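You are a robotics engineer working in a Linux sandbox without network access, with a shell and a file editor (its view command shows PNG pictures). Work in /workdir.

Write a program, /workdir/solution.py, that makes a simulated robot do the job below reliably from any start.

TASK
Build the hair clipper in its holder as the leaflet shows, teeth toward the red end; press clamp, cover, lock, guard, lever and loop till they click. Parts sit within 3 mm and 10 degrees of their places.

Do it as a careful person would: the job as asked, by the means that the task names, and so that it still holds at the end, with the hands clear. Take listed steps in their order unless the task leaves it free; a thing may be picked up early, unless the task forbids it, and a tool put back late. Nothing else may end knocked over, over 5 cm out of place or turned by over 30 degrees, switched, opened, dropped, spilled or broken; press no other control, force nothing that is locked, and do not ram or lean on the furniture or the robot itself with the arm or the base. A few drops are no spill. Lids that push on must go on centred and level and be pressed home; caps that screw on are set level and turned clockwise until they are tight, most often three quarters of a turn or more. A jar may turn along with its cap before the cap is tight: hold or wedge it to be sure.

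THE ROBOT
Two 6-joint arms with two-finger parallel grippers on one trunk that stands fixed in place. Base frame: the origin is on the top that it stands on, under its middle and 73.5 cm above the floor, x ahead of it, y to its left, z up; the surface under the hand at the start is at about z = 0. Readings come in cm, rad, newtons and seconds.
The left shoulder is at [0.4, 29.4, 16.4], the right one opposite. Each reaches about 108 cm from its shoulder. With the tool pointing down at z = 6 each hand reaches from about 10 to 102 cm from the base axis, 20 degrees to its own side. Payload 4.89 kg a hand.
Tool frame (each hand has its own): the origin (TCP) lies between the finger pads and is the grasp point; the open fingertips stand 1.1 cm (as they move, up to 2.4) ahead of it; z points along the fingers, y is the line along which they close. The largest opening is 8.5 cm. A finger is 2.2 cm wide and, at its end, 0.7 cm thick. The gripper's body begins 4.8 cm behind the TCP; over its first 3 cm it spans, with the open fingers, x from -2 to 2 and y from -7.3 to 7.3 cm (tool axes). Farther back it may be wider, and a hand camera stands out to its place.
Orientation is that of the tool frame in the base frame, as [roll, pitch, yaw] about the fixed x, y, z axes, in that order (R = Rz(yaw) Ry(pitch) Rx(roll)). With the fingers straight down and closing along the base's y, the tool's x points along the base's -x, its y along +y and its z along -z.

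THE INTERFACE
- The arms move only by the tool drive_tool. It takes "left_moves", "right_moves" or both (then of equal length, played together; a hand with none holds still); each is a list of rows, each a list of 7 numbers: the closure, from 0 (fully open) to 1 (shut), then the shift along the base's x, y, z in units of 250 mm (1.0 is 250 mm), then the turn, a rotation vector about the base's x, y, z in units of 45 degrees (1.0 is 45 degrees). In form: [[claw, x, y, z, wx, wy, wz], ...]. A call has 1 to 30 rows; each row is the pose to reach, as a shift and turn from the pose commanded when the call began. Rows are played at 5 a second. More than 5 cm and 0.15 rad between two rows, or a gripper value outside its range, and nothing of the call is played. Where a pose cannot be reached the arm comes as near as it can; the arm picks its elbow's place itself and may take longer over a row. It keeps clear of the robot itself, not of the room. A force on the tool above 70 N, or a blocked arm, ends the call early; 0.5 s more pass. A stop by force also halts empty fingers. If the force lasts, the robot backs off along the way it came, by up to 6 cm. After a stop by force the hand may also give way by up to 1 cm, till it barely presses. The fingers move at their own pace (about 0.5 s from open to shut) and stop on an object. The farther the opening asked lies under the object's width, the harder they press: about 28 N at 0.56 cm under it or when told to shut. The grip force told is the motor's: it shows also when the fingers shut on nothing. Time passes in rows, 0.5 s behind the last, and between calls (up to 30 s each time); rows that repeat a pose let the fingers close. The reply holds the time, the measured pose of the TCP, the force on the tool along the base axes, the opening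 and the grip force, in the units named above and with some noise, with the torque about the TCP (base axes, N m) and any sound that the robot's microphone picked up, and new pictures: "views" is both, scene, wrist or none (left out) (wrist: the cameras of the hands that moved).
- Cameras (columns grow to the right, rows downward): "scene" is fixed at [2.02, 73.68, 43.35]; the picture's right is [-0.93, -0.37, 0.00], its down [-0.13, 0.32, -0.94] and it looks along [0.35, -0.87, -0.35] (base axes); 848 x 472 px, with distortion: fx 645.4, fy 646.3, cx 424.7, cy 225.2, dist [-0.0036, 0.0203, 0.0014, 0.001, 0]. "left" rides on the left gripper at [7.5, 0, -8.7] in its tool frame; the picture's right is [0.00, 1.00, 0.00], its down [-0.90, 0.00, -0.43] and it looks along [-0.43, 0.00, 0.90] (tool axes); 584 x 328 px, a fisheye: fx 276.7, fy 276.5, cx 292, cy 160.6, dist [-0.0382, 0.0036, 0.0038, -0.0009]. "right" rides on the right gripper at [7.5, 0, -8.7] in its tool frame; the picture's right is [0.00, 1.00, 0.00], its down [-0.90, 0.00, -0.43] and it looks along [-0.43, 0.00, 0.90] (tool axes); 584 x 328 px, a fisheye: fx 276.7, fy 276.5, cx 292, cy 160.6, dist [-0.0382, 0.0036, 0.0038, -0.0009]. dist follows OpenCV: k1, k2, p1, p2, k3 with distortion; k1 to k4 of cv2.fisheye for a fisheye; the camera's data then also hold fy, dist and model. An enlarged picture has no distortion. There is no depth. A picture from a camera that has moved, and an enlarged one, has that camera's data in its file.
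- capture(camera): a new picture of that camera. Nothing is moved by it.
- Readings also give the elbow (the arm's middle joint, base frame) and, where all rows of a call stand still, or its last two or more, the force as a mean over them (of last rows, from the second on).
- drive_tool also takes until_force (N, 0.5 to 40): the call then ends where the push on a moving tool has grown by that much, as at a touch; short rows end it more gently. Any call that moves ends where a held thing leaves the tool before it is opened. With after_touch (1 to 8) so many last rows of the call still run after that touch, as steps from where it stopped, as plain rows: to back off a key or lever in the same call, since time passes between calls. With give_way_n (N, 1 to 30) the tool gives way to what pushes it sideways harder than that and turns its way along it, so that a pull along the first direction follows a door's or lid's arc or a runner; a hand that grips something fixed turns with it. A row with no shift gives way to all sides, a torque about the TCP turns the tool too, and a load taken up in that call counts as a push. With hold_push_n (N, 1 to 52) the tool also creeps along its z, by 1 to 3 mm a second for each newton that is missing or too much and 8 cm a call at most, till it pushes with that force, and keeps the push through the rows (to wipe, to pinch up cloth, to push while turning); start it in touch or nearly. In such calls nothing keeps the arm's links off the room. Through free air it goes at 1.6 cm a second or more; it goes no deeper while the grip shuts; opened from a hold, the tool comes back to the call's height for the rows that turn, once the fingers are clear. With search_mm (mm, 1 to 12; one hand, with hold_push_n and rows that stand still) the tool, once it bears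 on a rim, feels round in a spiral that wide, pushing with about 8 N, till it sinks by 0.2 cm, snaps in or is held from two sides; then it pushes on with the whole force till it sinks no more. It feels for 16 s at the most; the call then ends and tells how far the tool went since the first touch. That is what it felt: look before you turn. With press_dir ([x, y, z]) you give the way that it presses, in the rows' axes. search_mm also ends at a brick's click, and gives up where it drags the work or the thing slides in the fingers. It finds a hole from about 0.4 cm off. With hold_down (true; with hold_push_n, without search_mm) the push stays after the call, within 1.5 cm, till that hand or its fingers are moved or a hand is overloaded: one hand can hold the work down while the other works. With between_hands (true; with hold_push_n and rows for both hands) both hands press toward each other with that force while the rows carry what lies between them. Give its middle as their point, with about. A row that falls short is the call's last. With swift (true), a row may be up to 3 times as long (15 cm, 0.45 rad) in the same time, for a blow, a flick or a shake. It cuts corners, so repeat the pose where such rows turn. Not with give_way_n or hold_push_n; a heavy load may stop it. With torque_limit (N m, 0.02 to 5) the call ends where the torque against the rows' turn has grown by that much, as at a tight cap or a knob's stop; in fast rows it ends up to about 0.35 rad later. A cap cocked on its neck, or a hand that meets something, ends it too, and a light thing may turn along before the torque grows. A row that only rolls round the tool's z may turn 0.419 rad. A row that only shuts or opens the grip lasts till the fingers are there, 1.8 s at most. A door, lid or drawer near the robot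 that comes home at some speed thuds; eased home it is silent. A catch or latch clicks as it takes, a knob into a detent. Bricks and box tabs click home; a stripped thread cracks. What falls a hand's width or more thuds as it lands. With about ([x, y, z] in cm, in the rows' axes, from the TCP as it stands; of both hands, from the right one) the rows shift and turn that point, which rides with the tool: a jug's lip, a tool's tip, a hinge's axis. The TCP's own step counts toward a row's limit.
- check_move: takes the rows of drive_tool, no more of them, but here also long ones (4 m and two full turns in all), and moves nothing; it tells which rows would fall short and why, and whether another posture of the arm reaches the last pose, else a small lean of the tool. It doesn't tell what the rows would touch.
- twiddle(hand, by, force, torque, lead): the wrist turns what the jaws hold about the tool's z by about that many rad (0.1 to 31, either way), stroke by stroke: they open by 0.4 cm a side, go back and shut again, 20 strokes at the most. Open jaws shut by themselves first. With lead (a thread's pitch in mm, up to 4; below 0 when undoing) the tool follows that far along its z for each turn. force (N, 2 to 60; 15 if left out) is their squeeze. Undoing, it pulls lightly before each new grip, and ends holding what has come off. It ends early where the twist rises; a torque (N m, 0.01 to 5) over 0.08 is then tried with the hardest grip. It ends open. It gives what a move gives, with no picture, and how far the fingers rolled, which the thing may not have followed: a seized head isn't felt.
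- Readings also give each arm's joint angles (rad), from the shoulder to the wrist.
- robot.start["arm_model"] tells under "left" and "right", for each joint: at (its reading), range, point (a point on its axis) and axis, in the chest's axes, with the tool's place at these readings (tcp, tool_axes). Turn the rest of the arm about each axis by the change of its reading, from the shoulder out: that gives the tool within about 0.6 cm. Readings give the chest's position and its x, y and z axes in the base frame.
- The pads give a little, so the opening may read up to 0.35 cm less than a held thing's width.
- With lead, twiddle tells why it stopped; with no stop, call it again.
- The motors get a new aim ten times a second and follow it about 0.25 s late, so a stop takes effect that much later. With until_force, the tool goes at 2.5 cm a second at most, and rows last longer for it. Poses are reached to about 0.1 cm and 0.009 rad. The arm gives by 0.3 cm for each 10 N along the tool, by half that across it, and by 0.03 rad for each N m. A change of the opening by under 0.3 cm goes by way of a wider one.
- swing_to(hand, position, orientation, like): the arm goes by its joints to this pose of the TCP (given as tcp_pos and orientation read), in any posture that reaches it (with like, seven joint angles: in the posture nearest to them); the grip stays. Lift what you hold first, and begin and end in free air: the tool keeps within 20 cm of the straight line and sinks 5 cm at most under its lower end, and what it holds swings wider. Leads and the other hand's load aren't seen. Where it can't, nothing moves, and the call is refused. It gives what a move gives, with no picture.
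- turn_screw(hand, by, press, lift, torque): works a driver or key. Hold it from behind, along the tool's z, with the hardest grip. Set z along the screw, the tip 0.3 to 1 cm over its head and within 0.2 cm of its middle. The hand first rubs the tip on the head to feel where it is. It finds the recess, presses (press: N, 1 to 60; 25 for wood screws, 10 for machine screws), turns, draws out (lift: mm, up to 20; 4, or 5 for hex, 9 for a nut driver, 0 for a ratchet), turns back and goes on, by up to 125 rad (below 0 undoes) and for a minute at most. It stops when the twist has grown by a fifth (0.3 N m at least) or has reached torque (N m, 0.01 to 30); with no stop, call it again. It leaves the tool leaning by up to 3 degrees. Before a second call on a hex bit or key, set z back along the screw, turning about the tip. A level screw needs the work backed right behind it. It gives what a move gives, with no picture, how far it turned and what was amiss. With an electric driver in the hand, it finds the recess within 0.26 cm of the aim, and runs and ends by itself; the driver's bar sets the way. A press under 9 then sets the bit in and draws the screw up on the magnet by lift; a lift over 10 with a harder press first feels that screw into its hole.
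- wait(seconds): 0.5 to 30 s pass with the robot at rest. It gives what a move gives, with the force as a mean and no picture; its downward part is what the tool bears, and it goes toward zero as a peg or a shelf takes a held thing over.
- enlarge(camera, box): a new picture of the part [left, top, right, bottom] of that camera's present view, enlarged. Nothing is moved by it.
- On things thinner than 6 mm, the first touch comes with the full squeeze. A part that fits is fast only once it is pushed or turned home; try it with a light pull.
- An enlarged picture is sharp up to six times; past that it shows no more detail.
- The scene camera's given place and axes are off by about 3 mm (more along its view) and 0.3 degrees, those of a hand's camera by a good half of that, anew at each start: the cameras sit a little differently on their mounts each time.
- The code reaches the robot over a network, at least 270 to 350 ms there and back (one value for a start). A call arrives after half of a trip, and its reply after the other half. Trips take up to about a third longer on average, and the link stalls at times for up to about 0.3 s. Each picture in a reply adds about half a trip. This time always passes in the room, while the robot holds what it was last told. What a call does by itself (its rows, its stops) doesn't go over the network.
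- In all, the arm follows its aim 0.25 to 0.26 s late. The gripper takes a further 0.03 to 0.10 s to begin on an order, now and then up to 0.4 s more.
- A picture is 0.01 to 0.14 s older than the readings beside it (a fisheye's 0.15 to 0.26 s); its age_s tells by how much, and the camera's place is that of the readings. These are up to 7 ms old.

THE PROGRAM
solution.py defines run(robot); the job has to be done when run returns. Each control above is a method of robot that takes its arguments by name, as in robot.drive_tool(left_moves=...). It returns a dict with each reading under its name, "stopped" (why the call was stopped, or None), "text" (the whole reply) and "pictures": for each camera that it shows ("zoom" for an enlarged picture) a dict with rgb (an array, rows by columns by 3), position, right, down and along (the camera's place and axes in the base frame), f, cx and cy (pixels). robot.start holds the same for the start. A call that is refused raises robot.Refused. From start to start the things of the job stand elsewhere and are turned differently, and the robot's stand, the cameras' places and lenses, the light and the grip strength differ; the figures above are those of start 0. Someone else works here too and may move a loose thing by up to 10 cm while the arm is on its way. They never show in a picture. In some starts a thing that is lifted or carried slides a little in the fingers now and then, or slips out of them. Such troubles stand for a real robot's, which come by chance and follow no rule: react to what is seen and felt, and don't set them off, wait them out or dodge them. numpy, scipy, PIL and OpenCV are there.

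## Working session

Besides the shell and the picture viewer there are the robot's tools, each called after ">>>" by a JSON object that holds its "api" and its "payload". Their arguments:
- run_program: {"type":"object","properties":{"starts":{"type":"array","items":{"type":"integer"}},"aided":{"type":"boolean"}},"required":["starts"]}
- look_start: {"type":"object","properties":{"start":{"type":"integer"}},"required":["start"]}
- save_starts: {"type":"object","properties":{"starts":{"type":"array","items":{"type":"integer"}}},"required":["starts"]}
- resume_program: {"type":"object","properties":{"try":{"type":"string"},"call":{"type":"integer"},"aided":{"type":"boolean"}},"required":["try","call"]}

Start 0 reads:
time: 0.0
left_tcp_pos: [55.83, 5.47, 30.4]
left_orientation: [-3.141, 0.0, -3.141]
left_wrist_force: [0.2, 0.5, 0.2]
left_ft_torque: [-0.01, 0.0, 0.01]
left_width: 8.52
left_finger_force: 0.1
left_joint angles: [0.414, 0.267, 0.0, 1.375, 1.642, 1.571, 0.414]
left_elbow: [16.04, 36.83, 57.15]
right_tcp_pos: [54.1, -32.26, 27.88]
right_orientation: [-3.141, 0.0, -3.142]
right_wrist_force: [0.0, -0.4, -0.1]
right_ft_torque: [0.02, 0.01, -0.03]
right_width: 8.5
right_finger_force: 0.2
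right_joint angles: [-0.077, -0.033, 0.0, 1.778, 1.745, 1.571, -0.077]
right_elbow: [4.67, -41.28, 59.01]
chest position: [0.03, -0.01, 16.41]
chest axes: [[1.0, 0.0004, 0.0], [-0.0004, 1.0, 0.0], [0.0, 0.0, 1.0]]
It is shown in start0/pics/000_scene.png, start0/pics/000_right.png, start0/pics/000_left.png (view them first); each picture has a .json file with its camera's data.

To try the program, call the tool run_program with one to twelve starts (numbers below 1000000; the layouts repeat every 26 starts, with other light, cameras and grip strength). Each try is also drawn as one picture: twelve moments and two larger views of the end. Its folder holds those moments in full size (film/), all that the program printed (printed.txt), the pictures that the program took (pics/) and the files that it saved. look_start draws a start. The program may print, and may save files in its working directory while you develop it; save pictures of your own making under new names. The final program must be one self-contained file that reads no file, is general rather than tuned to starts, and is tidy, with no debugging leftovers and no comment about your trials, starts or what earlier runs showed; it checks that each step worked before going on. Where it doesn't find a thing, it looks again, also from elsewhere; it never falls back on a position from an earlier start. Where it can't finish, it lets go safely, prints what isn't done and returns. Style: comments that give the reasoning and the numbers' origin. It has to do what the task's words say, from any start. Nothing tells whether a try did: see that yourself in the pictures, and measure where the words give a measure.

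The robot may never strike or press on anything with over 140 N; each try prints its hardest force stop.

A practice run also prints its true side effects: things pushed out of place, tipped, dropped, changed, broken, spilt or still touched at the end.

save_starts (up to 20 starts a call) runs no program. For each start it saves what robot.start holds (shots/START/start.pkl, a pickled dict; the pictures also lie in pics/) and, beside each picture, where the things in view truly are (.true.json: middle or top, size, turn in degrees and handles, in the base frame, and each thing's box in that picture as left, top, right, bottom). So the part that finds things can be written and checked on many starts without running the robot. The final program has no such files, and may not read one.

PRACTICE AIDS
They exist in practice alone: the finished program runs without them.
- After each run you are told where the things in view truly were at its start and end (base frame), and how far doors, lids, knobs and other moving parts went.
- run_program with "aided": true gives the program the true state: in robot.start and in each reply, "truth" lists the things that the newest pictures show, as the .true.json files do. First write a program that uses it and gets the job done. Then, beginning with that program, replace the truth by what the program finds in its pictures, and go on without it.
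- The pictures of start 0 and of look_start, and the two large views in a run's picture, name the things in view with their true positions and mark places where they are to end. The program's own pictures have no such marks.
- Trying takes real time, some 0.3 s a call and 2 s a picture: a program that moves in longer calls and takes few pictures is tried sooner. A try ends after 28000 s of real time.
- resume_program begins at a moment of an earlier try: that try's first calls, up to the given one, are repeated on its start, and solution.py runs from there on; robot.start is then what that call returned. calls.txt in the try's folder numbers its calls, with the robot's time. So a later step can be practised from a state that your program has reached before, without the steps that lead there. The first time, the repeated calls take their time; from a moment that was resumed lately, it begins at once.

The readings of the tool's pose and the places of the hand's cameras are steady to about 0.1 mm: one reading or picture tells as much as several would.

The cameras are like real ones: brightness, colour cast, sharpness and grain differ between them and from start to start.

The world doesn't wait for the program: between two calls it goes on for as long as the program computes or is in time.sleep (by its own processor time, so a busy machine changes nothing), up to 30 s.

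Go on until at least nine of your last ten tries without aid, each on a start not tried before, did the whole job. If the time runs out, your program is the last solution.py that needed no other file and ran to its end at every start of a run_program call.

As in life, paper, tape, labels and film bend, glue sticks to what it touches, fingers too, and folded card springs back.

```bash
cd /workdir; ls -laR . | head -60; for f in start0/pics/*.json; do echo $f; cat $f; echo; done; nproc; free -g; python3 -c "import cv2, scipy, numpy; print(cv2.__version__, scipy.__version__, numpy.__version__)"; pip list 2>/dev/null
```

```text
.:
total 16
drwxr-xr-x  4 agent agent 4096 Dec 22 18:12 .
drwxr-xr-x 22 root  root  4096 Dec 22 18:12 ..
drwxr-xr-x  2 agent agent 4096 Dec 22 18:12 pics
drwxr-xr-x  3 agent agent 4096 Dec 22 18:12 start0

./pics:
total 8
drwxr-xr-x 2 agent agent 4096 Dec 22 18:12 .
drwxr-xr-x 4 agent agent 4096 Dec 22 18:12 ..

./start0:
total 12
drwxr-xr-x 3 agent agent 4096 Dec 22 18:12 .
drwxr-xr-x 4 agent agent 4096 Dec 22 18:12 ..
drwxr-xr-x 2 agent agent 4096 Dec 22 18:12 pics

./start0/pics:
total 1132
drwxr-xr-x 2 agent agent   4096 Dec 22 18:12 .
drwxr-xr-x 3 agent agent   4096 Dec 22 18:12 ..
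-rw-r--r-- 1 agent agent    269 Jan  1  1970 000_left.json
-rw-r--r-- 1 agent agent 299179 Jan  1  1970 000_left.png
-rw-r--r-- 1 agent agent    267 Jan  1  1970 000_right.json
-rw-r--r-- 1 agent agent 270889 Jan  1  1970 000_right.png
-rw-r--r-- 1 agent agent    272 Jan  1  1970 000_scene.json
-rw-r--r-- 1 agent agent 557150 Jan  1  1970 000_scene.png
start0/pics/000_left.json
{"position": [48.39, 5.52, 39.12], "right": [-0.0006, 1.0, -0.0005], "down": [0.9031, 0.0008, 0.4293], "along": [0.4293, -0.0002, -0.9031], "f": 276.7, "cx": 292.0, "cy": 160.6, "fy": 276.5, "dist": [-0.0382, 0.0036, 0.0038, -0.0009], "model": "fisheye", "age_s": 0.19}
start0/pics/000_right.json
{"position": [46.59, -32.41, 36.6], "right": [-0.0008, 1.0, -0.0], "down": [0.9032, 0.0008, 0.4292], "along": [0.4292, 0.0003, -0.9032], "f": 276.7, "cx": 292.0, "cy": 160.6, "fy": 276.5, "dist": [-0.0382, 0.0036, 0.0038, -0.0009], "model": "fisheye", "age_s": 0.233}
start0/pics/000_scene.json
{"position": [2.02, 73.68, 43.35], "right": [-0.9291, -0.3698, 0.0], "down": [-0.1288, 0.3237, -0.9373], "along": [0.3466, -0.8709, -0.3484], "f": 645.4, "cx": 424.7, "cy": 225.2, "fy": 646.3, "dist": [-0.0036, 0.0203, 0.0014, 0.001, 0], "model": "radial", "age_s": 0.074}
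2
               total        used        free      shared  buff/cache   available
Mem:               3           0           3           0           0           3
Swap:              0           0           0
4.12.0 1.16.1 2.3.5
```

View /workdir/start0/pics/000_scene.png

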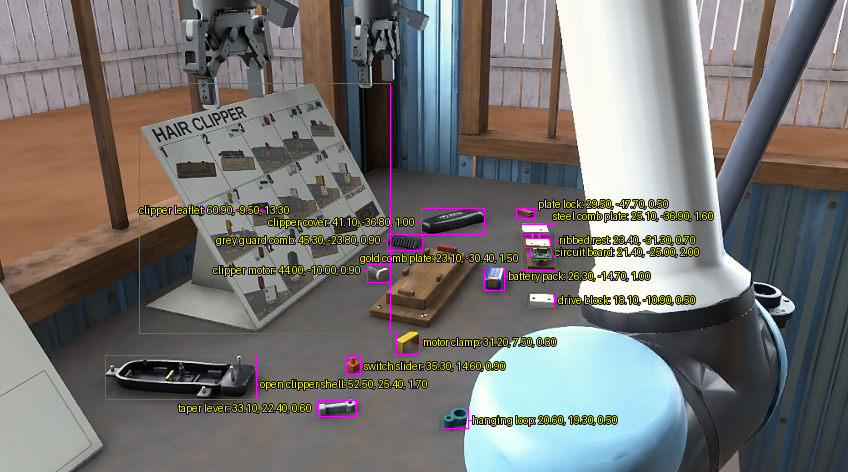

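View /workdir/start0/pics/000_left.png

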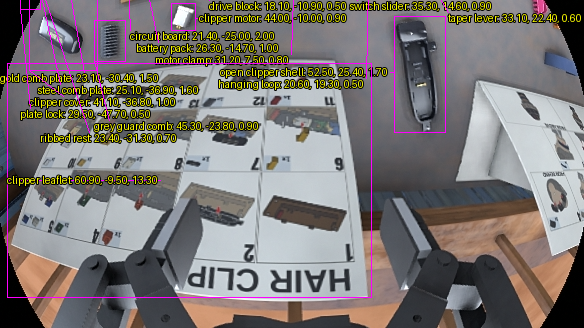

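View /workdir/start0/pics/000_right.png

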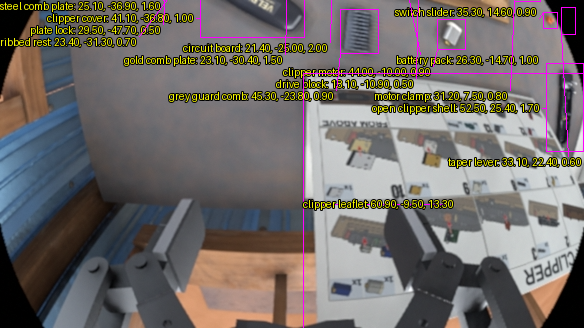

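>>> {"api": "save_starts", "payload": {"starts": [0,1,2,3,4,5,6,7,8,9,10,11,12]}}

```text
shots/0: start.pkl, pics/000_scene.true.json, pics/000_right.true.json, pics/000_left.true.json
shots/1: start.pkl, pics/000_scene.true.json, pics/000_right.true.json, pics/000_left.true.json
shots/2: start.pkl, pics/000_scene.true.json, pics/000_right.true.json, pics/000_left.true.json
shots/3: start.pkl, pics/000_scene.true.json, pics/000_right.true.json, pics/000_left.true.json
shots/4: start.pkl, pics/000_scene.true.json, pics/000_right.true.json, pics/000_left.true.json
shots/5: start.pkl, pics/000_scene.true.json, pics/000_right.true.json, pics/000_left.true.json
shots/6: start.pkl, pics/000_scene.true.json, pics/000_right.true.json, pics/000_left.true.json
shots/7: start.pkl, pics/000_scene.true.json, pics/000_right.true.json, pics/000_left.true.json
shots/8: start.pkl, pics/000_scene.true.json, pics/000_right.true.json, pics/000_left.true.json
shots/9: start.pkl, pics/000_scene.true.json, pics/000_right.true.json, pics/000_left.true.json
shots/10: start.pkl, pics/000_scene.true.json, pics/000_right.true.json, pics/000_left.true.json
shots/11: start.pkl, pics/000_scene.true.json, pics/000_right.true.json, pics/000_left.true.json
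shots/12: start.pkl, pics/000_scene.true.json, pics/000_right.true.json, pics/000_left.true.json
```

>>> {"api": "look_start", "payload": {"start": 1}}

```text
time: 0.0
left_tcp_pos: [57.09, 17.43, 26.98]
left_orientation: [3.141, 0.0, 3.141]
left_wrist_force: [0.4, 0.0, -0.2]
left_ft_torque: [0.0, 0.01, 0.0]
left_width: 8.53
left_finger_force: 0.1
left_joint angles: [0.209, 0.155, 0.0, 1.6, 1.756, 1.571, 0.209]
left_elbow: [12.21, 40.22, 58.37]
right_tcp_pos: [49.32, -26.73, 35.45]
right_orientation: [3.142, 0.0, 3.141]
right_wrist_force: [-0.3, 0.3, 0.0]
right_ft_torque: [-0.01, 0.02, -0.02]
right_width: 8.53
right_finger_force: 0.0
right_joint angles: [0.044, -0.124, 0.0, 1.667, 1.543, 1.571, 0.044]
right_elbow: [0.83, -41.45, 58.79]
chest position: [0.01, -0.0, 16.38]
chest axes: [[1.0, 0.0, 0.0], [0.0, 1.0, 0.0], [0.0, 0.0, 1.0]]
pictures: runs/002_start1/pics/000_scene.png, runs/002_start1/pics/000_right.png, runs/002_start1/pics/000_left.png
```

```bash
cd /workdir; ls -R shots/0 runs; cat shots/0/pics/000_scene.true.json; python3 -c "
import pickle
d=pickle.load(open('shots/0/start.pkl','rb'))
for k,v in d.items():
    if k=='pictures':
        for c,p in v.items(): print(c,{a:(b if a!='rgb' else b.shape) for a,b in p.items()})
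    else: print(k,':',v)
"
```

```text
runs:
002_start1

runs/002_start1:
pics

runs/002_start1/pics:
000_left.json
000_left.png
000_right.json
000_right.png
000_scene.json
000_scene.png

shots/0:
pics
start.pkl

shots/0/pics:
000_left.json
000_left.png
000_left.true.json
000_right.json
000_right.png
000_right.true.json
000_scene.json
000_scene.png
000_scene.true.json
{"time_s": 0.0, "things": [{"name": "open clipper shell", "centre": [52.5, 25.4, 1.7], "size": [17.3, 6.0, 3.4], "yaw": -164.0, "tilt": 0, "foot_top_z": [0.0, 3.5], "box": [105, 355, 256, 399]}, {"name": "switch slider", "centre": [35.3, 14.6, 0.9], "size": [1.2, 1.2, 1.8], "yaw": -106.0, "tilt": 0, "foot_top_z": [0.0, 1.8], "box": [346, 356, 360, 374]}, {"name": "circuit board", "centre": [21.4, -25.0, 2.0], "size": [2.6, 3.2, 1.1], "yaw": -73.0, "tilt": 0, "foot_top_z": [1.4, 2.5], "box": [530, 247, 551, 259]}, {"name": "battery pack", "centre": [26.3, -14.7, 1.0], "size": [4.8, 2.6, 1.9], "yaw": 99.0, "tilt": 0, "foot_top_z": [0.0, 1.9], "box": [484, 267, 504, 290]}, {"name": "clipper motor", "centre": [44.0, -10.0, 0.9], "size": [3.2, 2.4, 1.8], "yaw": -25.0, "tilt": 0, "foot_top_z": [0.0, 1.8], "box": [367, 264, 390, 282]}, {"name": "drive block", "centre": [18.1, -10.9, 0.5], "size": [2.5, 3.4, 0.9], "yaw": -77.0, "tilt": 0, "foot_top_z": [0.0, 0.9], "box": [529, 293, 554, 307]}, {"name": "gold comb plate", "centre": [23.1, -30.4, 1.5], "size": [3.6, 4.0, 0.2], "yaw": -73.0, "tilt": 0, "foot_top_z": [1.4, 1.7], "box": [525, 238, 550, 247]}, {"name": "steel comb plate", "centre": [25.1, -36.9, 1.6], "size": [4.2, 4.6, 0.3], "yaw": -73.0, "tilt": 0, "foot_top_z": [1.4, 1.7], "box": [521, 224, 549, 234]}, {"name": "motor clamp", "centre": [31.2, 7.5, 0.8], "size": [1.2, 3.2, 1.6], "yaw": -18.0, "tilt":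 0, "foot_top_z": [0.0, 1.6], "box": [396, 331, 419, 354]}, {"name": "clipper cover", "centre": [41.1, -36.8, 1.0], "size": [13.0, 4.6, 2.0], "yaw": -123.0, "tilt": 0, "foot_top_z": [0.0, 2.0], "box": [421, 208, 484, 234]}, {"name": "plate lock", "centre": [29.5, -47.7, 0.5], "size": [1.4, 3.4, 1.0], "yaw": -117.0, "tilt": 0, "foot_top_z": [0.0, 1.0], "box": [516, 208, 534, 218]}, {"name": "grey guard comb", "centre": [45.3, -23.8, 0.9], "size": [3.5, 5.3, 1.7], "yaw": 85.0, "tilt": 0, "foot_top_z": [0.0, 1.7], "box": [387, 234, 422, 250]}, {"name": "taper lever", "centre": [33.1, 22.4, 0.6], "size": [4.0, 1.4, 1.1], "yaw": -147.0, "tilt": 0, "foot_top_z": [0.0, 1.1], "box": [318, 400, 356, 416]}, {"name": "hanging loop", "centre": [20.6, 19.3, 0.5], "size": [3.0, 2.0, 0.9], "yaw": 55.0, "tilt": 0, "foot_top_z": [0.0, 0.9], "box": [443, 407, 468, 428]}, {"name": "clipper leaflet", "centre": [60.9, -9.5, 13.3], "size": [42.0, 19.3, 26.5], "yaw": -90.0, "tilt": 0, "foot_top_z": [0.0, 26.5], "box": [139, 83, 390, 333]}, {"name": "ribbed rest", "centre": [23.4, -31.3, 0.7], "size": [18.0, 4.4, 1.4], "yaw": -73.0, "tilt": 0, "foot_top_z": [0.0, 1.4], "box": [521, 224, 555, 270]}]}stopped : None
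text : time: 0.0
left_tcp_pos: [55.83, 5.47, 30.4]
left_orientation: [-3.141, 0.0, -3.141]
left_wrist_force: [0.2, 0.5, 0.2]
left_ft_torque: [-0.01, 0.0, 0.01]
left_width: 8.52
left_finger_force: 0.1
left_joint angles: [0.414, 0.267, 0.0, 1.375, 1.642, 1.571, 0.414]
left_elbow: [16.04, 36.83, 57.15]
right_tcp_pos: [54.1, -32.26, 27.88]
right_orientation: [-3.141, 0.0, -3.142]
right_wrist_force: [0.0, -0.4, -0.1]
right_ft_torque: [0.02, 0.01, -0.03]
right_width: 8.5
right_finger_force: 0.2
right_joint angles: [-0.077, -0.033, 0.0, 1.778, 1.745, 1.571, -0.077]
right_elbow: [4.67, -41.28, 59.01]
chest position: [0.03, -0.01, 16.41]
chest axes: [[1.0, 0.0004, 0.0], [-0.0004, 1.0, 0.0], [0.0, 0.0, 1.0]]
time : 0.0
left_tcp_pos : [55.83, 5.47, 30.4]
left_orientation : [-3.141, 0.0, -3.141]
left_wrist_force : [0.2, 0.5, 0.2]
left_ft_torque : [-0.01, 0.0, 0.01]
left_width : 8.52
left_finger_force : 0.1
left_joint angles : [0.414, 0.267, 0.0, 1.375, 1.642, 1.571, 0.414]
left_elbow : [16.04, 36.83, 57.15]
right_tcp_pos : [54.1, -32.26, 27.88]
right_orientation : [-3.141, 0.0, -3.142]
right_wrist_force : [0.0, -0.4, -0.1]
right_ft_torque : [0.02, 0.01, -0.03]
right_width : 8.5
right_finger_force : 0.2
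right_joint angles : [-0.077, -0.033, 0.0, 1.778, 1.745, 1.571, -0.077]
right_elbow : [4.67, -41.28, 59.01]
chest position : [0.03, -0.01, 16.41]
chest axes : [[1.0, 0.0004, 0.0], [-0.0004, 1.0, 0.0], [0.0, 0.0, 1.0]]
scene {'position': array([ 2.02, 73.68, 43.35]), 'right': array([-0.9291, -0.3698,  0.    ]), 'down': array([-0.1288,  0.3237, -0.9373]), 'along': array([ 0.3466, -0.8709, -0.3484]), 'f': 645.4, 'cx': 424.7, 'cy': 225.2, 'fy': 646.3, 'dist': array([-0.0036,  0.0203,  0.0014,  0.001 ,  0.    ]), 'model': 'radial', 'age_s': 0.074, 'rgb': (472, 848, 3)}
right {'position': array([ 46.59, -32.41,  36.6 ]), 'right': array([-8.e-04,  1.e+00, -0.e+00]), 'down': array([9.032e-01, 8.000e-04, 4.292e-01]), 'along': array([ 4.292e-01,  3.000e-04, -9.032e-01]), 'f': 276.7, 'cx': 292.0, 'cy': 160.6, 'fy': 276.5, 'dist': array([-0.0382,  0.0036,  0.0038, -0.0009]), 'model': 'fisheye', 'age_s': 0.233, 'rgb': (328, 584, 3)}
left {'position': array([48.39,  5.52, 39.12]), 'right': array([-6.e-04,  1.e+00, -5.e-04]), 'down': array([9.031e-01, 8.000e-04, 4.293e-01]), 'along': array([ 4.293e-01, -2.000e-04, -9.031e-01]), 'f': 276.7, 'cx': 292.0, 'cy': 160.6, 'fy': 276.5, 'dist': array([-0.0382,  0.0036,  0.0038, -0.0009]), 'model': 'fisheye', 'age_s': 0.19, 'rgb': (328, 584, 3)}
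arm_model : {'left': {'at': [0.41399, 0.26704, 0.0, 1.3748, 1.64166, 1.57062, 0.41434], 'range': [[-2.96706, 2.96706], [-1.65806, 1.95477], [0.0, 0.0], [0.03491, 2.86234], [-1.15192, 4.76475], [-2.96706, 2.96706], [-3.05433, 3.05433]], 'point': [[6.0, 42.0, 0.0], [0.45, 29.37, 0.0], [0.45, 29.37, 0.0], [15.98, 36.85, 41.0], [51.78, 21.12, 38.22], [46.67, 9.49, 38.22], [55.83, 5.47, 28.22]], 'axis': [[0.0, 0.0, -1.0], [0.4023, 0.9155, 0.0], [0.0, 0.0, 0.0], [0.4023, 0.9155, 0.0], [-0.4023, -0.9155, 0.0], [0.9155, -0.4023, 0.0], [0.0001, 0.0001, 1.0]], 'slides': [False, False, False, False, False, False, False], 'tcp': [55.83, 5.47, 14.01], 'tool_axes': [[-1.0, -0.0004, 0.0001], [-0.0004, 1.0, -0.0001], [-0.0001, -0.0001, -1.0]]}, 'right': {'at': [-0.07697, -0.03334, 0.0, 1.77867, 1.74515, 1.5708, -0.07732], 'range': [[-2.96706, 2.96706], [-1.65806, 1.95477], [0.0, 0.0], [0.03491, 2.86234], [-1.15192, 4.76475], [-2.96706, 2.96706], [-3.05433, 3.05433]], 'point': [[6.0, -42.0, 0.0], [7.06, -28.24, 0.0], [7.06, -28.24, 0.0], [4.64, -41.19, 42.48], [43.13, -44.16, 35.68], [44.11, -31.5, 35.68], [54.08, -32.27, 25.68]], 'axis': [[0.0, 0.0, 1.0], [0.0769, 0.997, 0.0], [0.0, 0.0, 0.0], [0.0769, 0.997, 0.0], [-0.0769, -0.997, 0.0], [-0.997, 0.0769, 0.0], [0.0, 0.0, -1.0]], 'slides': [False, False, False, False, False, False, False], 'tcp': [54.08, -32.27, 11.47], 'tool_axes': [[-1.0, -0.0003, 0.0], [-0.0003, 1.0, 0.0], [0.0, 0.0, -1.0]]}}
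```

View /workdir/runs/002_start1/pics/000_scene.png

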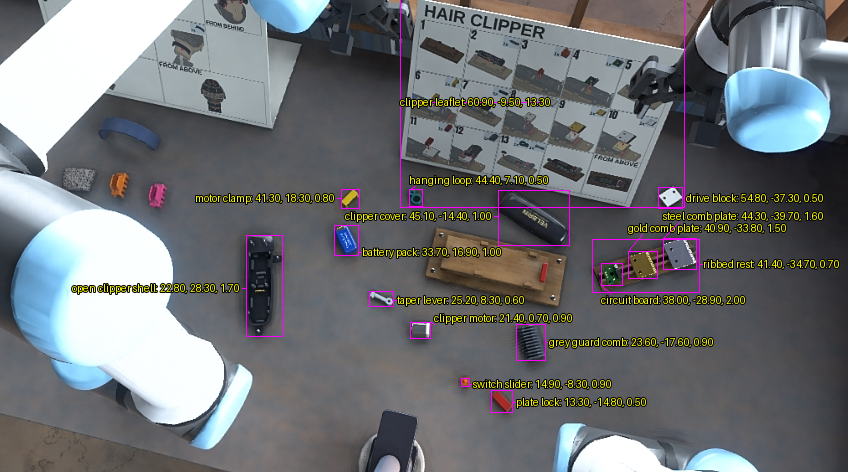

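>>> {"api": "save_starts", "payload": {"starts": [13,14,15,16,17,18,19,20,21,22,23,24,25]}}

```text
shots/13: start.pkl, pics/000_scene.true.json, pics/000_right.true.json, pics/000_left.true.json
shots/14: start.pkl, pics/000_scene.true.json, pics/000_right.true.json, pics/000_left.true.json
shots/15: start.pkl, pics/000_scene.true.json, pics/000_right.true.json, pics/000_left.true.json
shots/16: start.pkl, pics/000_scene.true.json, pics/000_right.true.json, pics/000_left.true.json
shots/17: start.pkl, pics/000_scene.true.json, pics/000_right.true.json, pics/000_left.true.json
shots/18: start.pkl, pics/000_scene.true.json, pics/000_right.true.json, pics/000_left.true.json
shots/19: start.pkl, pics/000_scene.true.json, pics/000_right.true.json, pics/000_left.true.json
shots/20: start.pkl, pics/000_scene.true.json, pics/000_right.true.json, pics/000_left.true.json
start 21: the simulator could not run this start; take another
shots/22: start.pkl, pics/000_scene.true.json, pics/000_right.true.json, pics/000_left.true.json
shots/23: start.pkl, pics/000_scene.true.json, pics/000_right.true.json, pics/000_left.true.json
shots/24: start.pkl, pics/000_scene.true.json, pics/000_right.true.json, pics/000_left.true.json
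shots/25: start.pkl, pics/000_scene.true.json, pics/000_right.true.json, pics/000_left.true.json
```

```bash
cd /workdir; mkdir -p dev v; cat > dev/mont.py <<'E'
import sys,cv2,numpy as np
def mont(files,cols,out,w=None):
    ims=[cv2.imread(f) if isinstance(f,str) else f for f in files]
    if w is None: w=ims[0].shape[1]
    ims=[cv2.resize(i,(w,int(i.shape[0]*w/i.shape[1])),interpolation=cv2.INTER_AREA) for i in ims]
    h=max(i.shape[0] for i in ims)
    rows=(len(ims)+cols-1)//cols
    M=np.zeros((rows*h,cols*w,3),np.uint8)
    for k,i in enumerate(ims):
        M[(k//cols)*h:(k//cols)*h+i.shape[0],(k%cols)*w:(k%cols+1)*w]=i
    cv2.imwrite(out,M)
if __name__=='__main__':
    mont(sys.argv[4:],int(sys.argv[2]),sys.argv[1],int(sys.argv[3]))
E
python3 dev/mont.py v/a.png 3 640 $(for i in 2 3 4 5 6 7 8 9 10 11 12 0; do echo shots/$i/pics/000_scene.png; done)
```

```text
(no output)
```

View /workdir/v/a.png

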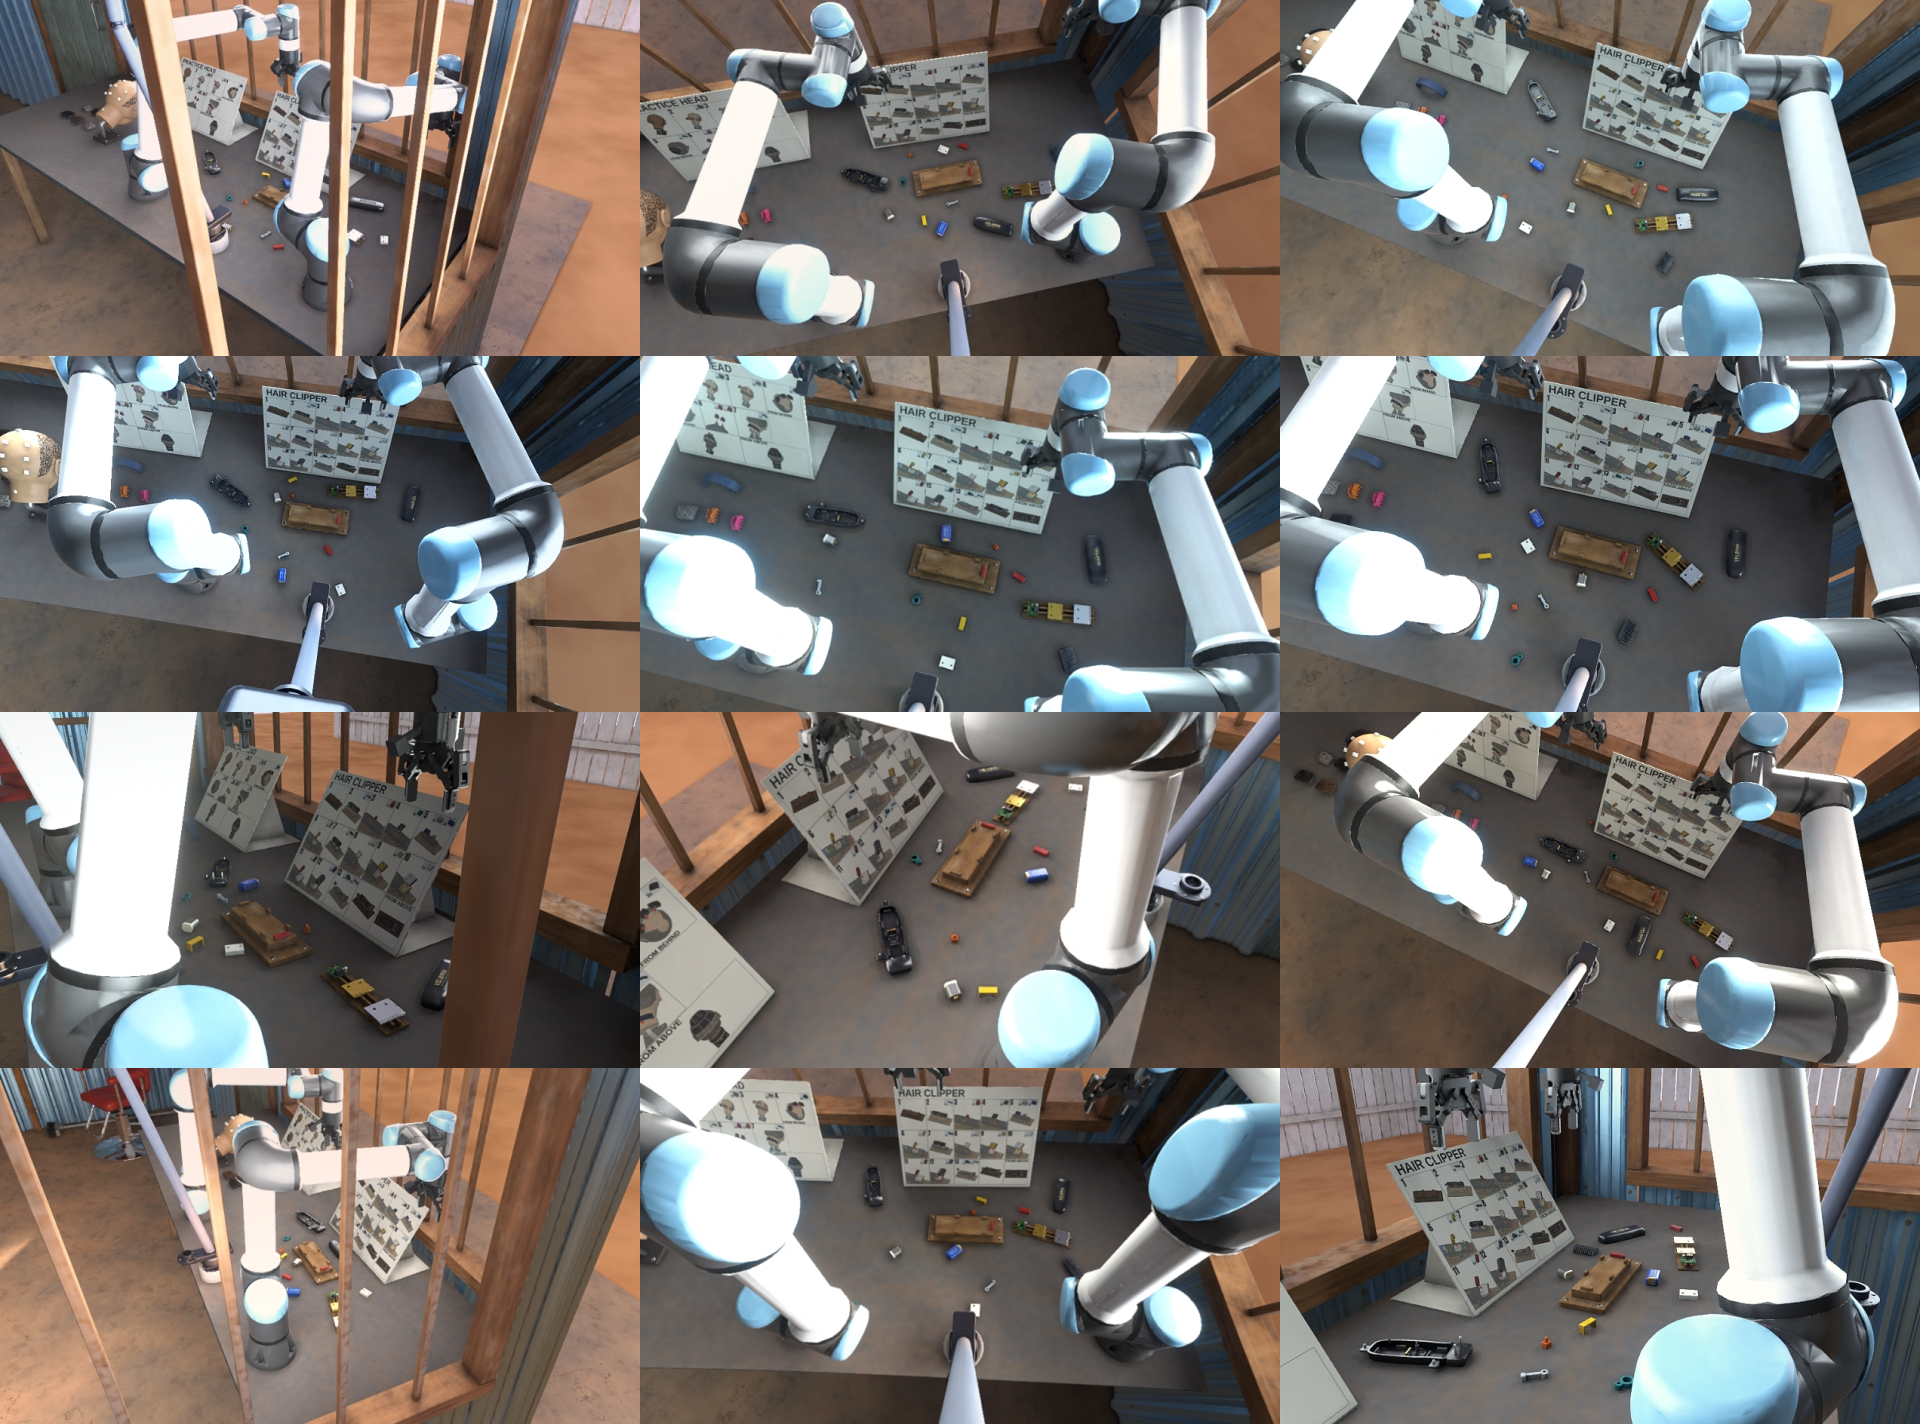

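```bash
cd /workdir; cat > dev/tab.py <<'E'
import json,glob,pickle,numpy as np
T={}
for s in range(26):
    d={}
    for f in glob.glob(f'shots/{s}/pics/*.true.json'):
        for t in json.load(open(f))['things']: d[t['name']]=t
    if d: T[s]=d
names=sorted({n for d in T.values() for n in d})
for n in names:
    a=np.array([d[n]['centre']+[d[n]['yaw']]+d[n]['size'] for d in T.values() if n in d])
    print(f'{n:22s} n={len(a)} x {a[:,0].min():.1f}..{a[:,0].max():.1f} y {a[:,1].min():.1f}..{a[:,1].max():.1f} z {a[:,2].min():.1f}..{a[:,2].max():.1f} yaw {a[:,3].min():.0f}..{a[:,3].max():.0f} size {a[:,4:].min(0)} {a[:,4:].max(0)}')
for s in T:
    d=pickle.load(open(f'shots/{s}/start.pkl','rb'))
    print(s,d['left_tcp_pos'],d['right_tcp_pos'],d['chest position'],[ (round(d['pictures'][c]['f'],1),d['pictures'][c]['rgb'].shape[:2],d['pictures'][c]['model']) for c in ('left','right')], T[s].get('clipper leaflet',{}).get('centre'))
E
python3 dev/tab.py
```

```text
battery pack           n=25 x 8.4..58.2 y -21.6..53.8 z 1.0..1.0 yaw -178..148 size [4.8 2.6 1.9] [4.8 2.6 1.9]
circuit board          n=25 x 18.8..42.7 y -29.2..0.3 z 2.0..2.0 yaw -123..-60 size [2.6 3.2 1.1] [2.6 3.2 1.1]
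clipper cover          n=25 x 12.8..52.0 y -36.8..-5.7 z 1.0..1.0 yaw -179..172 size [13.   4.6  2. ] [13.   4.6  2. ]
clipper leaflet        n=25 x 50.7..61.1 y -16.6..10.2 z 13.3..13.3 yaw -95..-87 size [42.  19.3 26.5] [42.  19.3 26.5]
clipper motor          n=23 x 7.6..44.0 y -10.0..35.1 z 0.9..0.9 yaw -175..179 size [3.2 2.4 1.8] [3.2 2.4 1.8]
drive block            n=25 x 6.8..54.8 y -44.3..25.7 z 0.5..0.5 yaw -159..173 size [2.5 3.4 0.9] [2.5 3.4 0.9]
gold comb plate        n=25 x 17.0..43.7 y -34.7..-5.4 z 1.5..1.5 yaw -123..-60 size [3.6 4.  0.2] [3.6 4.  0.2]
grey guard comb        n=23 x 0.0..45.3 y -49.3..7.9 z 0.9..0.9 yaw -158..159 size [3.5 5.3 1.7] [3.5 5.3 1.7]
hanging loop           n=24 x -0.9..46.4 y -5.9..45.3 z 0.5..0.5 yaw -171..175 size [3.  2.  0.9] [3.  2.  0.9]
motor clamp            n=25 x 9.9..52.5 y -20.6..44.2 z 0.8..0.8 yaw -167..158 size [1.2 3.2 1.6] [1.2 3.2 1.6]
open clipper shell     n=24 x 22.8..53.5 y 15.3..48.3 z 1.7..1.7 yaw -165..173 size [17.3  6.   3.4] [17.3  6.   3.4]
pink claw clip         n=1 x 24.0..24.0 y 72.0..72.0 z 1.5..1.5 yaw -82..-82 size [1.7 4.2 2.9] [1.7 4.2 2.9]
plate lock             n=24 x 7.2..58.5 y -47.7..0.3 z 0.5..0.5 yaw -171..173 size [1.4 3.4 1. ] [1.4 3.4 1. ]
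practice head leaflet  n=5 x 51.4..61.4 y 62.5..77.5 z 13.3..13.3 yaw -90..-90 size [42.  19.3 26.5] [42.  19.3 26.5]
ribbed rest            n=17 x 21.8..43.9 y -35.7..-6.4 z 0.7..0.7 yaw -120..-60 size [18.   4.4  1.4] [18.   4.4  1.4]
steel comb plate       n=25 x 15.0..45.0 y -41.3..-12.2 z 1.6..1.6 yaw -123..-60 size [4.2 4.6 0.3] [4.2 4.6 0.3]
switch slider          n=24 x 3.1..46.8 y -17.7..50.6 z 0.9..0.9 yaw -162..177 size [1.2 1.2 1.8] [1.2 1.2 1.8]
taper lever            n=25 x 13.3..43.1 y -11.2..33.8 z 0.6..0.6 yaw -171..134 size [4.  1.4 1.1] [4.  1.4 1.1]
0 [55.83, 5.47, 30.4] [54.1, -32.26, 27.88] [0.03, -0.01, 16.41] [(276.7, (328, 584), 'fisheye'), (276.7, (328, 584), 'fisheye')] [60.9, -9.5, 13.3]
1 [57.09, 17.43, 26.98] [49.32, -26.73, 35.45] [0.01, -0.0, 16.38] [(276.7, (328, 584), 'fisheye'), (276.7, (328, 584), 'fisheye')] [60.9, -9.5, 13.3]
2 [54.96, 11.32, 33.43] [64.47, -45.74, 25.11] [0.01, -0.02, 16.41] [(276.7, (328, 584), 'fisheye'), (276.7, (328, 584), 'fisheye')] [54.5, 2.8, 13.3]
3 [54.56, 12.98, 31.66] [60.13, -49.18, 35.01] [-0.01, 0.01, 16.4] [(276.7, (328, 584), 'fisheye'), (276.7, (328, 584), 'fisheye')] [59.6, -2.2, 13.3]
4 [59.16, 41.54, 27.45] [54.92, -11.39, 30.43] [-0.0, -0.01, 16.39] [(276.7, (328, 584), 'fisheye'), (276.7, (328, 584), 'fisheye')] [59.5, -4.3, 13.3]
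5 [52.84, 42.72, 31.58] [55.9, -4.92, 31.87] [0.01, -0.0, 16.4] [(276.7, (328, 584), 'fisheye'), (276.7, (328, 584), 'fisheye')] [55.9, 5.5, 13.3]
6 [58.21, 32.35, 35.04] [53.24, -17.69, 26.43] [0.01, 0.0, 16.41] [(276.7, (328, 584), 'fisheye'), (276.7, (328, 584), 'fisheye')] [59.2, 0.7, 13.3]
7 [52.24, 29.74, 31.97] [54.28, -14.19, 32.56] [0.0, 0.01, 16.41] [(276.7, (328, 584), 'fisheye'), (276.7, (328, 584), 'fisheye')] [55.1, 4.7, 13.3]
8 [45.93, 38.26, 32.65] [60.18, -11.58, 27.4] [0.01, -0.01, 16.4] [(276.7, (328, 584), 'fisheye'), (276.7, (328, 584), 'fisheye')] [60.9, 5.5, 13.3]
9 [53.79, 15.95, 28.11] [65.1, -36.95, 26.51] [-0.01, 0.0, 16.4] [(276.7, (328, 584), 'fisheye'), (276.7, (328, 584), 'fisheye')] [60.4, 3.2, 13.3]
10 [56.77, 25.28, 29.69] [53.96, -15.37, 28.33] [-0.0, 0.01, 16.4] [(276.7, (328, 584), 'fisheye'), (276.7, (328, 584), 'fisheye')] [53.5, -4.5, 13.3]
11 [53.81, 15.9, 31.43] [59.05, -39.93, 33.73] [0.0, 0.01, 16.39] [(276.7, (328, 584), 'fisheye'), (276.7, (328, 584), 'fisheye')] [60.8, -9.1, 13.3]
12 [54.66, 12.64, 35.31] [59.76, -35.97, 25.88] [-0.01, 0.01, 16.41] [(276.7, (328, 584), 'fisheye'), (276.7, (328, 584), 'fisheye')] [60.9, 1.1, 13.3]
13 [61.24, 21.91, 27.63] [63.34, -30.49, 33.32] [-0.01, -0.01, 16.4] [(276.7, (328, 584), 'fisheye'), (276.7, (328, 584), 'fisheye')] [60.2, 1.3, 13.3]
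14 [54.21, 14.51, 30.42] [53.94, -33.33, 29.16] [0.0, 0.0, 16.42] [(276.7, (328, 584), 'fisheye'), (276.7, (328, 584), 'fisheye')] [53.3, 0.4, 13.3]
15 [54.47, 13.39, 33.07] [59.91, -43.29, 26.95] [0.01, 0.01, 16.42] [(276.7, (328, 584), 'fisheye'), (276.7, (328, 584), 'fisheye')] [59.9, -16.6, 13.3]
16 [55.41, 31.31, 28.88] [52.34, -20.26, 34.75] [0.01, -0.02, 16.41] [(276.7, (328, 584), 'fisheye'), (276.7, (328, 584), 'fisheye')] [60.8, -7.2, 13.3]
17 [46.03, 32.07, 27.07] [53.98, -15.27, 26.83] [0.0, 0.01, 16.39] [(276.7, (328, 584), 'fisheye'), (276.7, (328, 584), 'fisheye')] [61.1, 6.4, 13.3]
18 [56.2, 47.87, 28.18] [47.47, 1.23, 27.51] [0.02, -0.0, 16.4] [(276.7, (328, 584), 'fisheye'), (276.7, (328, 584), 'fisheye')] [56.6, 2.4, 13.3]
19 [49.95, 25.56, 35.14] [60.83, -25.71, 34.88] [0.02, -0.01, 16.41] [(276.7, (328, 584), 'fisheye'), (276.7, (328, 584), 'fisheye')] [59.7, 0.4, 13.3]
20 [51.24, 31.04, 32.73] [53.27, -17.57, 26.74] [-0.01, 0.0, 16.4] [(276.7, (328, 584), 'fisheye'), (276.7, (328, 584), 'fisheye')] [56.3, 6.5, 13.3]
22 [41.97, 51.2, 30.23] [46.83, 7.68, 27.36] [-0.0, 0.0, 16.4] [(276.7, (328, 584), 'fisheye'), (276.7, (328, 584), 'fisheye')] [50.7, 3.8, 13.3]
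23 [51.71, 21.75, 25.08] [51.93, -21.25, 25.83] [0.02, 0.0, 16.38] [(276.7, (328, 584), 'fisheye'), (276.7, (328, 584), 'fisheye')] [60.9, -4.5, 13.3]
24 [52.73, 51.34, 25.73] [47.43, -1.5, 27.21] [-0.01, -0.01, 16.42] [(276.7, (328, 584), 'fisheye'), (276.7, (328, 584), 'fisheye')] [54.1, 10.2, 13.3]
25 [51.12, 40.16, 30.24] [58.49, -14.77, 25.06] [-0.01, -0.01, 16.41] [(276.7, (328, 584), 'fisheye'), (276.7, (328, 584), 'fisheye')] [56.6, -0.8, 13.3]
```

```bash
cd /workdir; cat > dev/base0.py <<'E'
import numpy as np, cv2, pickle, json, os
from scipy.spatial.transform import Rotation as Rot
CAM_P=np.array([7.5,0,-8.7])
_a=np.arctan2(0.4293,0.9031)
CAM_R=np.array([[0,1,0],[-np.cos(_a),0,-np.sin(_a)],[-np.sin(_a),0,np.cos(_a)]]).T  # columns: right, down, along in tool
def down(yaw_deg,pitch=0):
    return Rot.from_euler('z',yaw_deg,degrees=True).as_matrix()@Rot.from_euler('y',-pitch,degrees=True).as_matrix()@np.diag([-1.,1,-1])
class Bot:
    def __init__(s,robot):
        s.r=robot; s.last=robot.start; s.claw={'left':0.,'right':0.}; s.n=0; s.log=[]
    def pose(s,h):
        return np.array(s.last[h+'_tcp_pos'],float),Rot.from_euler('xyz',s.last[h+'_orientation']).as_matrix()
    def go(s,h,p=None,R=None,claw=None,step=4.0,hold=0,**kw):
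        p0,R0=s.pose(h)
        p=p0 if p is None else np.array(p,float); R=R0 if R is None else R
        if claw is not None: s.claw[h]=claw
        d=p-p0; w=Rot.from_matrix(R@R0.T).as_rotvec()
        n=int(max(1,np.ceil(np.linalg.norm(d)/step),np.ceil(np.linalg.norm(w)/0.14)))
        n=min(n,30-hold)
        rows=[[s.claw[h],*(d*k/n/25),*(w*k/n/(np.pi/4))] for k in list(range(1,n+1))+[n]*hold]
        rows=[[float(x) for x in r] for r in rows]
        s.last=s.r.drive_tool(**{h+'_moves':rows},**kw)
        if s.last['stopped']: print('STOP',s.last['stopped'])
        return s.last
    def cam_to(s,h,pos,Rt,**kw):
        return s.go(h,np.array(pos)-Rt@CAM_P,Rt,**kw)
    def look(s,h,target,dist,yaw=0,tilt=0,**kw):
        # tilt: angle of the camera's axis from straight down
        Rt=down(yaw,tilt-np.degrees(_a)); al=Rt@CAM_R[:,2]
        return s.cam_to(h,np.array(target)-al*dist,Rt,**kw)
    def save(s,name,pic,h=None):
        d=dict(pic); d['readings']={k:v for k,v in s.last.items() if k not in('pictures','truth','arm_model')}
        d['truth']=s.last.get('truth')
        pickle.dump(d,open(name+'.pkl','wb'))
    def zoom(s,h,box,name=None):
        r=s.r.enlarge(camera=h,box=[int(b) for b in box]); p=r['pictures']['zoom']
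        if name: s.save(name,p); cv2.imwrite(name+'.png',p['rgb'][...,::-1])
        return p
    def cap(s,h,name=None):
        r=s.r.capture(camera=h); p=r['pictures'][h]
        if name: s.save(name,p); cv2.imwrite(name+'.png',p['rgb'][...,::-1])
        return p
E
cat dev/base0.py > solution.py; cat >> solution.py <<'E'
import time
def run(robot):
    b=Bot(robot)
    print(robot.start.keys()); print(robot.start.get('truth'))
    b.go('left',[40,35,35])
    b.go('right',[35,-30,35])
    b.look('right',[58,-9.5,12],36,tilt=58,hold=3)
    print(b.last['text'])
    t=time.time()
    p=b.cap('right','leaf'); print(time.time()-t)
    r=robot.enlarge(camera='right',box=[130,40,450,280]); print(r['text'],r.keys(),{k:(v if k!='rgb' else v.shape) for k,v in r['pictures']['zoom'].items()}); print(time.time()-t)
    r=robot.enlarge(camera='right',box=[240,130,340,190]); print(r['text'],{k:(v if k!='rgb' else v.shape) for k,v in r['pictures']['zoom'].items()}); print(time.time()-t)
    r=robot.enlarge(camera='right',box=[140,130,200,190]); print(r['text'],{k:(v if k!='rgb' else v.shape) for k,v in r['pictures']['zoom'].items()}); print(time.time()-t)
E
```

```text
(no output)
```

>>> {"api": "run_program", "payload": {"starts": [0], "aided": true}}

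```text
start 0: the program ran to its end; ended at 9 s after 7 calls; force stops 0; side effects: none; picture: runs/004_start0/film.png
truly, at the start (base frame, cm): open clipper shell middle [52.5, 25.4, 1.7], turned -164.0 degrees; switch slider middle [35.3, 14.6, 0.9], turned -106.0 degrees; circuit board middle [21.4, -25.0, 2.0], turned -73.0 degrees; battery pack middle [26.3, -14.7, 1.0], turned 99.0 degrees; clipper motor middle [44.0, -10.0, 0.9], turned -25.0 degrees; drive block middle [18.1, -10.9, 0.5], turned -77.0 degrees; gold comb plate middle [23.1, -30.4, 1.5], turned -73.0 degrees; steel comb plate middle [25.1, -36.9, 1.6], turned -73.0 degrees; motor clamp middle [31.2, 7.5, 0.8], turned -18.0 degrees; clipper cover middle [41.1, -36.8, 1.0], turned -123.0 degrees; plate lock middle [29.5, -47.7, 0.5], turned -117.0 degrees; grey guard comb middle [45.3, -23.8, 0.9], turned 85.0 degrees; taper lever middle [33.1, 22.4, 0.6], turned -147.0 degrees; hanging loop middle [20.6, 19.3, 0.5], turned 55.0 degrees; clipper leaflet middle [60.9, -9.5, 13.3], turned -90.0 degrees; ribbed rest middle [23.4, -31.3, 0.7], turned -73.0 degrees
truly, at the end (base frame, cm): open clipper shell middle [52.5, 25.4, 1.7], turned -164.0 degrees; switch slider middle [35.3, 14.6, 0.9], turned -106.0 degrees; circuit board middle [21.4, -25.0, 2.0], turned -73.0 degrees; battery pack middle [26.3, -14.7, 1.0], turned 99.0 degrees; clipper motor middle [44.0, -10.0, 0.9], turned -25.0 degrees; drive block middle [18.1, -10.9, 0.5], turned -77.0 degrees; gold comb plate middle [23.1, -30.4, 1.5], turned -73.0 degrees; steel comb plate middle [25.1, -36.9, 1.6], turned -73.0 degrees; motor clamp middle [31.2, 7.5, 0.8], turned -18.0 degrees; clipper cover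 middle [41.1, -36.8, 1.0], turned -123.0 degrees; plate lock middle [29.5, -47.7, 0.5], turned -117.0 degrees; grey guard comb middle [45.3, -23.8, 0.9], turned 85.0 degrees; taper lever middle [33.1, 22.4, 0.6], turned -147.0 degrees; hanging loop middle [20.6, 19.3, 0.5], turned 55.0 degrees; clipper leaflet middle [60.9, -9.5, 13.3], turned -90.0 degrees; pink claw clip middle [34.0, 52.0, 1.5], turned -82.0 degrees
'yaw': 85.0, 'tilt': 0, 'foot_top_z': [0.0, 1.7]}, {'name': 'taper lever', 'centre': [33.1, 22.4, 0.6], 'size': [4.0, 1.4, 1.1], 'yaw': -147.0, 'tilt': 0, 'foot_top_z': [0.0, 1.1]}, {'name': 'hanging loop', 'centre': [20.6, 19.3, 0.5], 'size': [3.0, 2.0, 0.9], 'yaw': 55.0, 'tilt': 0, 'foot_top_z': [0.0, 0.9]}, {'name': 'clipper leaflet', 'centre': [60.9, -9.5, 13.3], 'size': [42.0, 19.3, 26.5], 'yaw': -90.0, 'tilt': 0, 'foot_top_z': [0.0, 26.5]}, {'name': 'ribbed rest', 'centre': [23.4, -31.3, 0.7], 'size': [18.0, 4.4, 1.4], 'yaw': -73.0, 'tilt': 0, 'foot_top_z': [0.0, 1.4]}]
time: 7.2
left_tcp_pos: [39.96, 34.98, 34.93]
left_orientation: [-3.142, 0.0, -3.14]
left_wrist_force: [-0.4, 0.3, -0.7]
left_mean force: [-0.09, 0.06, 0.12]
left_ft_torque: [-0.04, 0.0, -0.01]
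left_width: 8.52
left_finger_force: 0.0
left_joint angles: [-0.192, -0.412, 0.0, 1.887, 1.473, 1.571, -0.192]
left_elbow: [-10.76, 37.89, 55.18]
right_tcp_pos: [38.79, -9.62, 27.86]
right_orientation: [3.142, 0.562, 3.138]
right_wrist_force: [-0.1, -0.6, 0.8]
right_mean force: [0.11, 0.14, 0.18]
right_ft_torque: [0.0, -0.01, 0.0]
right_width: 8.5
right_finger_force: 0.0
right_joint angles: [0.661, -0.239, 0.0, 2.169, 2.391, 1.906, 0.585]
right_elbow: [-2.22, -47.79, 57.5]
right joints allow a turn about the tool's z of: [2.443, -3.491]
chest position: [0.03, -0.01, 16.41]
chest axes: [[1.0, 0.0, 0.0], [0.0, 1.0, 0.0], [0.0, 0.0, 1.0]]
2.766646146774292
1.45 times; it has an f, cx and cy of its own dict_keys(['stopped', 'text', '1.45 times; it has an f, cx and cy of its own', 'truth', 'pictures']) {'position': array([27.81, -9.75, 31.25]), 'right': array([ 4.e-03,  1.e+00, -2.e-04]), 'down': array([ 0.5349, -0.002 ,  0.8449]), 'along': array([ 0.8449, -0.0035, -0.5349]), 'f': 401.7, 'cx': 296.8, 'cy': 293.2, 'age_s': 0.229, 'rgb': (584, 584, 3)}
4.408193111419678
5.74 times; it has an f, cx and cy of its own {'position': array([27.81, -9.75, 31.25]), 'right': array([ 3.9e-03,  1.0e+00, -2.0e-04]), 'down': array([ 0.5349, -0.002 ,  0.8449]), 'along': array([ 0.8449, -0.0035, -0.5349]), 'f': 1587.0, 'cx': 303.8, 'cy': 295.3, 'age_s': 0.219, 'rgb': (584, 584, 3)}
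5.827979803085327
7.61 times; it has an f, cx and cy of its own {'position': array([27.81, -9.75, 31.25]), 'right': array([ 3.9e-03,  1.0e+00, -2.0e-04]), 'down': array([ 0.5349, -0.002 ,  0.8449]), 'along': array([ 0.8449, -0.0034, -0.5349]), 'f': 2105.9, 'cx': 1314.6, 'cy': 296.9, 'age_s': 0.232, 'rgb': (584, 584, 3)}
7.0388219356536865
```

```bash
cd /workdir; ls -R runs/004_start0; cat runs/004_start0/calls.txt; python3 dev/mont.py v/a.png 2 584 runs/004_start0/pics/00[1-9]*.png
```

```text
runs/004_start0:
calls.txt
film
film.png
leaf.pkl
leaf.png
pics
printed.txt
solution.py

runs/004_start0/film:
00_0s.png
01_0s.png
02_0s.png
03_7s.png
04_7s.png
05_7s.png
06_7s.png
07_7s.png
08_7s.png
09_9s.png
10_9s.png
11_9s.png

runs/004_start0/pics:
000_left.json
000_left.png
000_right.json
000_right.png
000_scene.json
000_scene.png
005_right.json
005_right.png
006_zoom.json
006_zoom.png
007_zoom.json
007_zoom.png
008_zoom.json
008_zoom.png
1 2.5 s drive_tool
2 4.5 s drive_tool
3 7.2 s drive_tool
4 7.5 s capture
5 8.1 s enlarge
6 8.6 s enlarge
7 9.0 s enlarge
```

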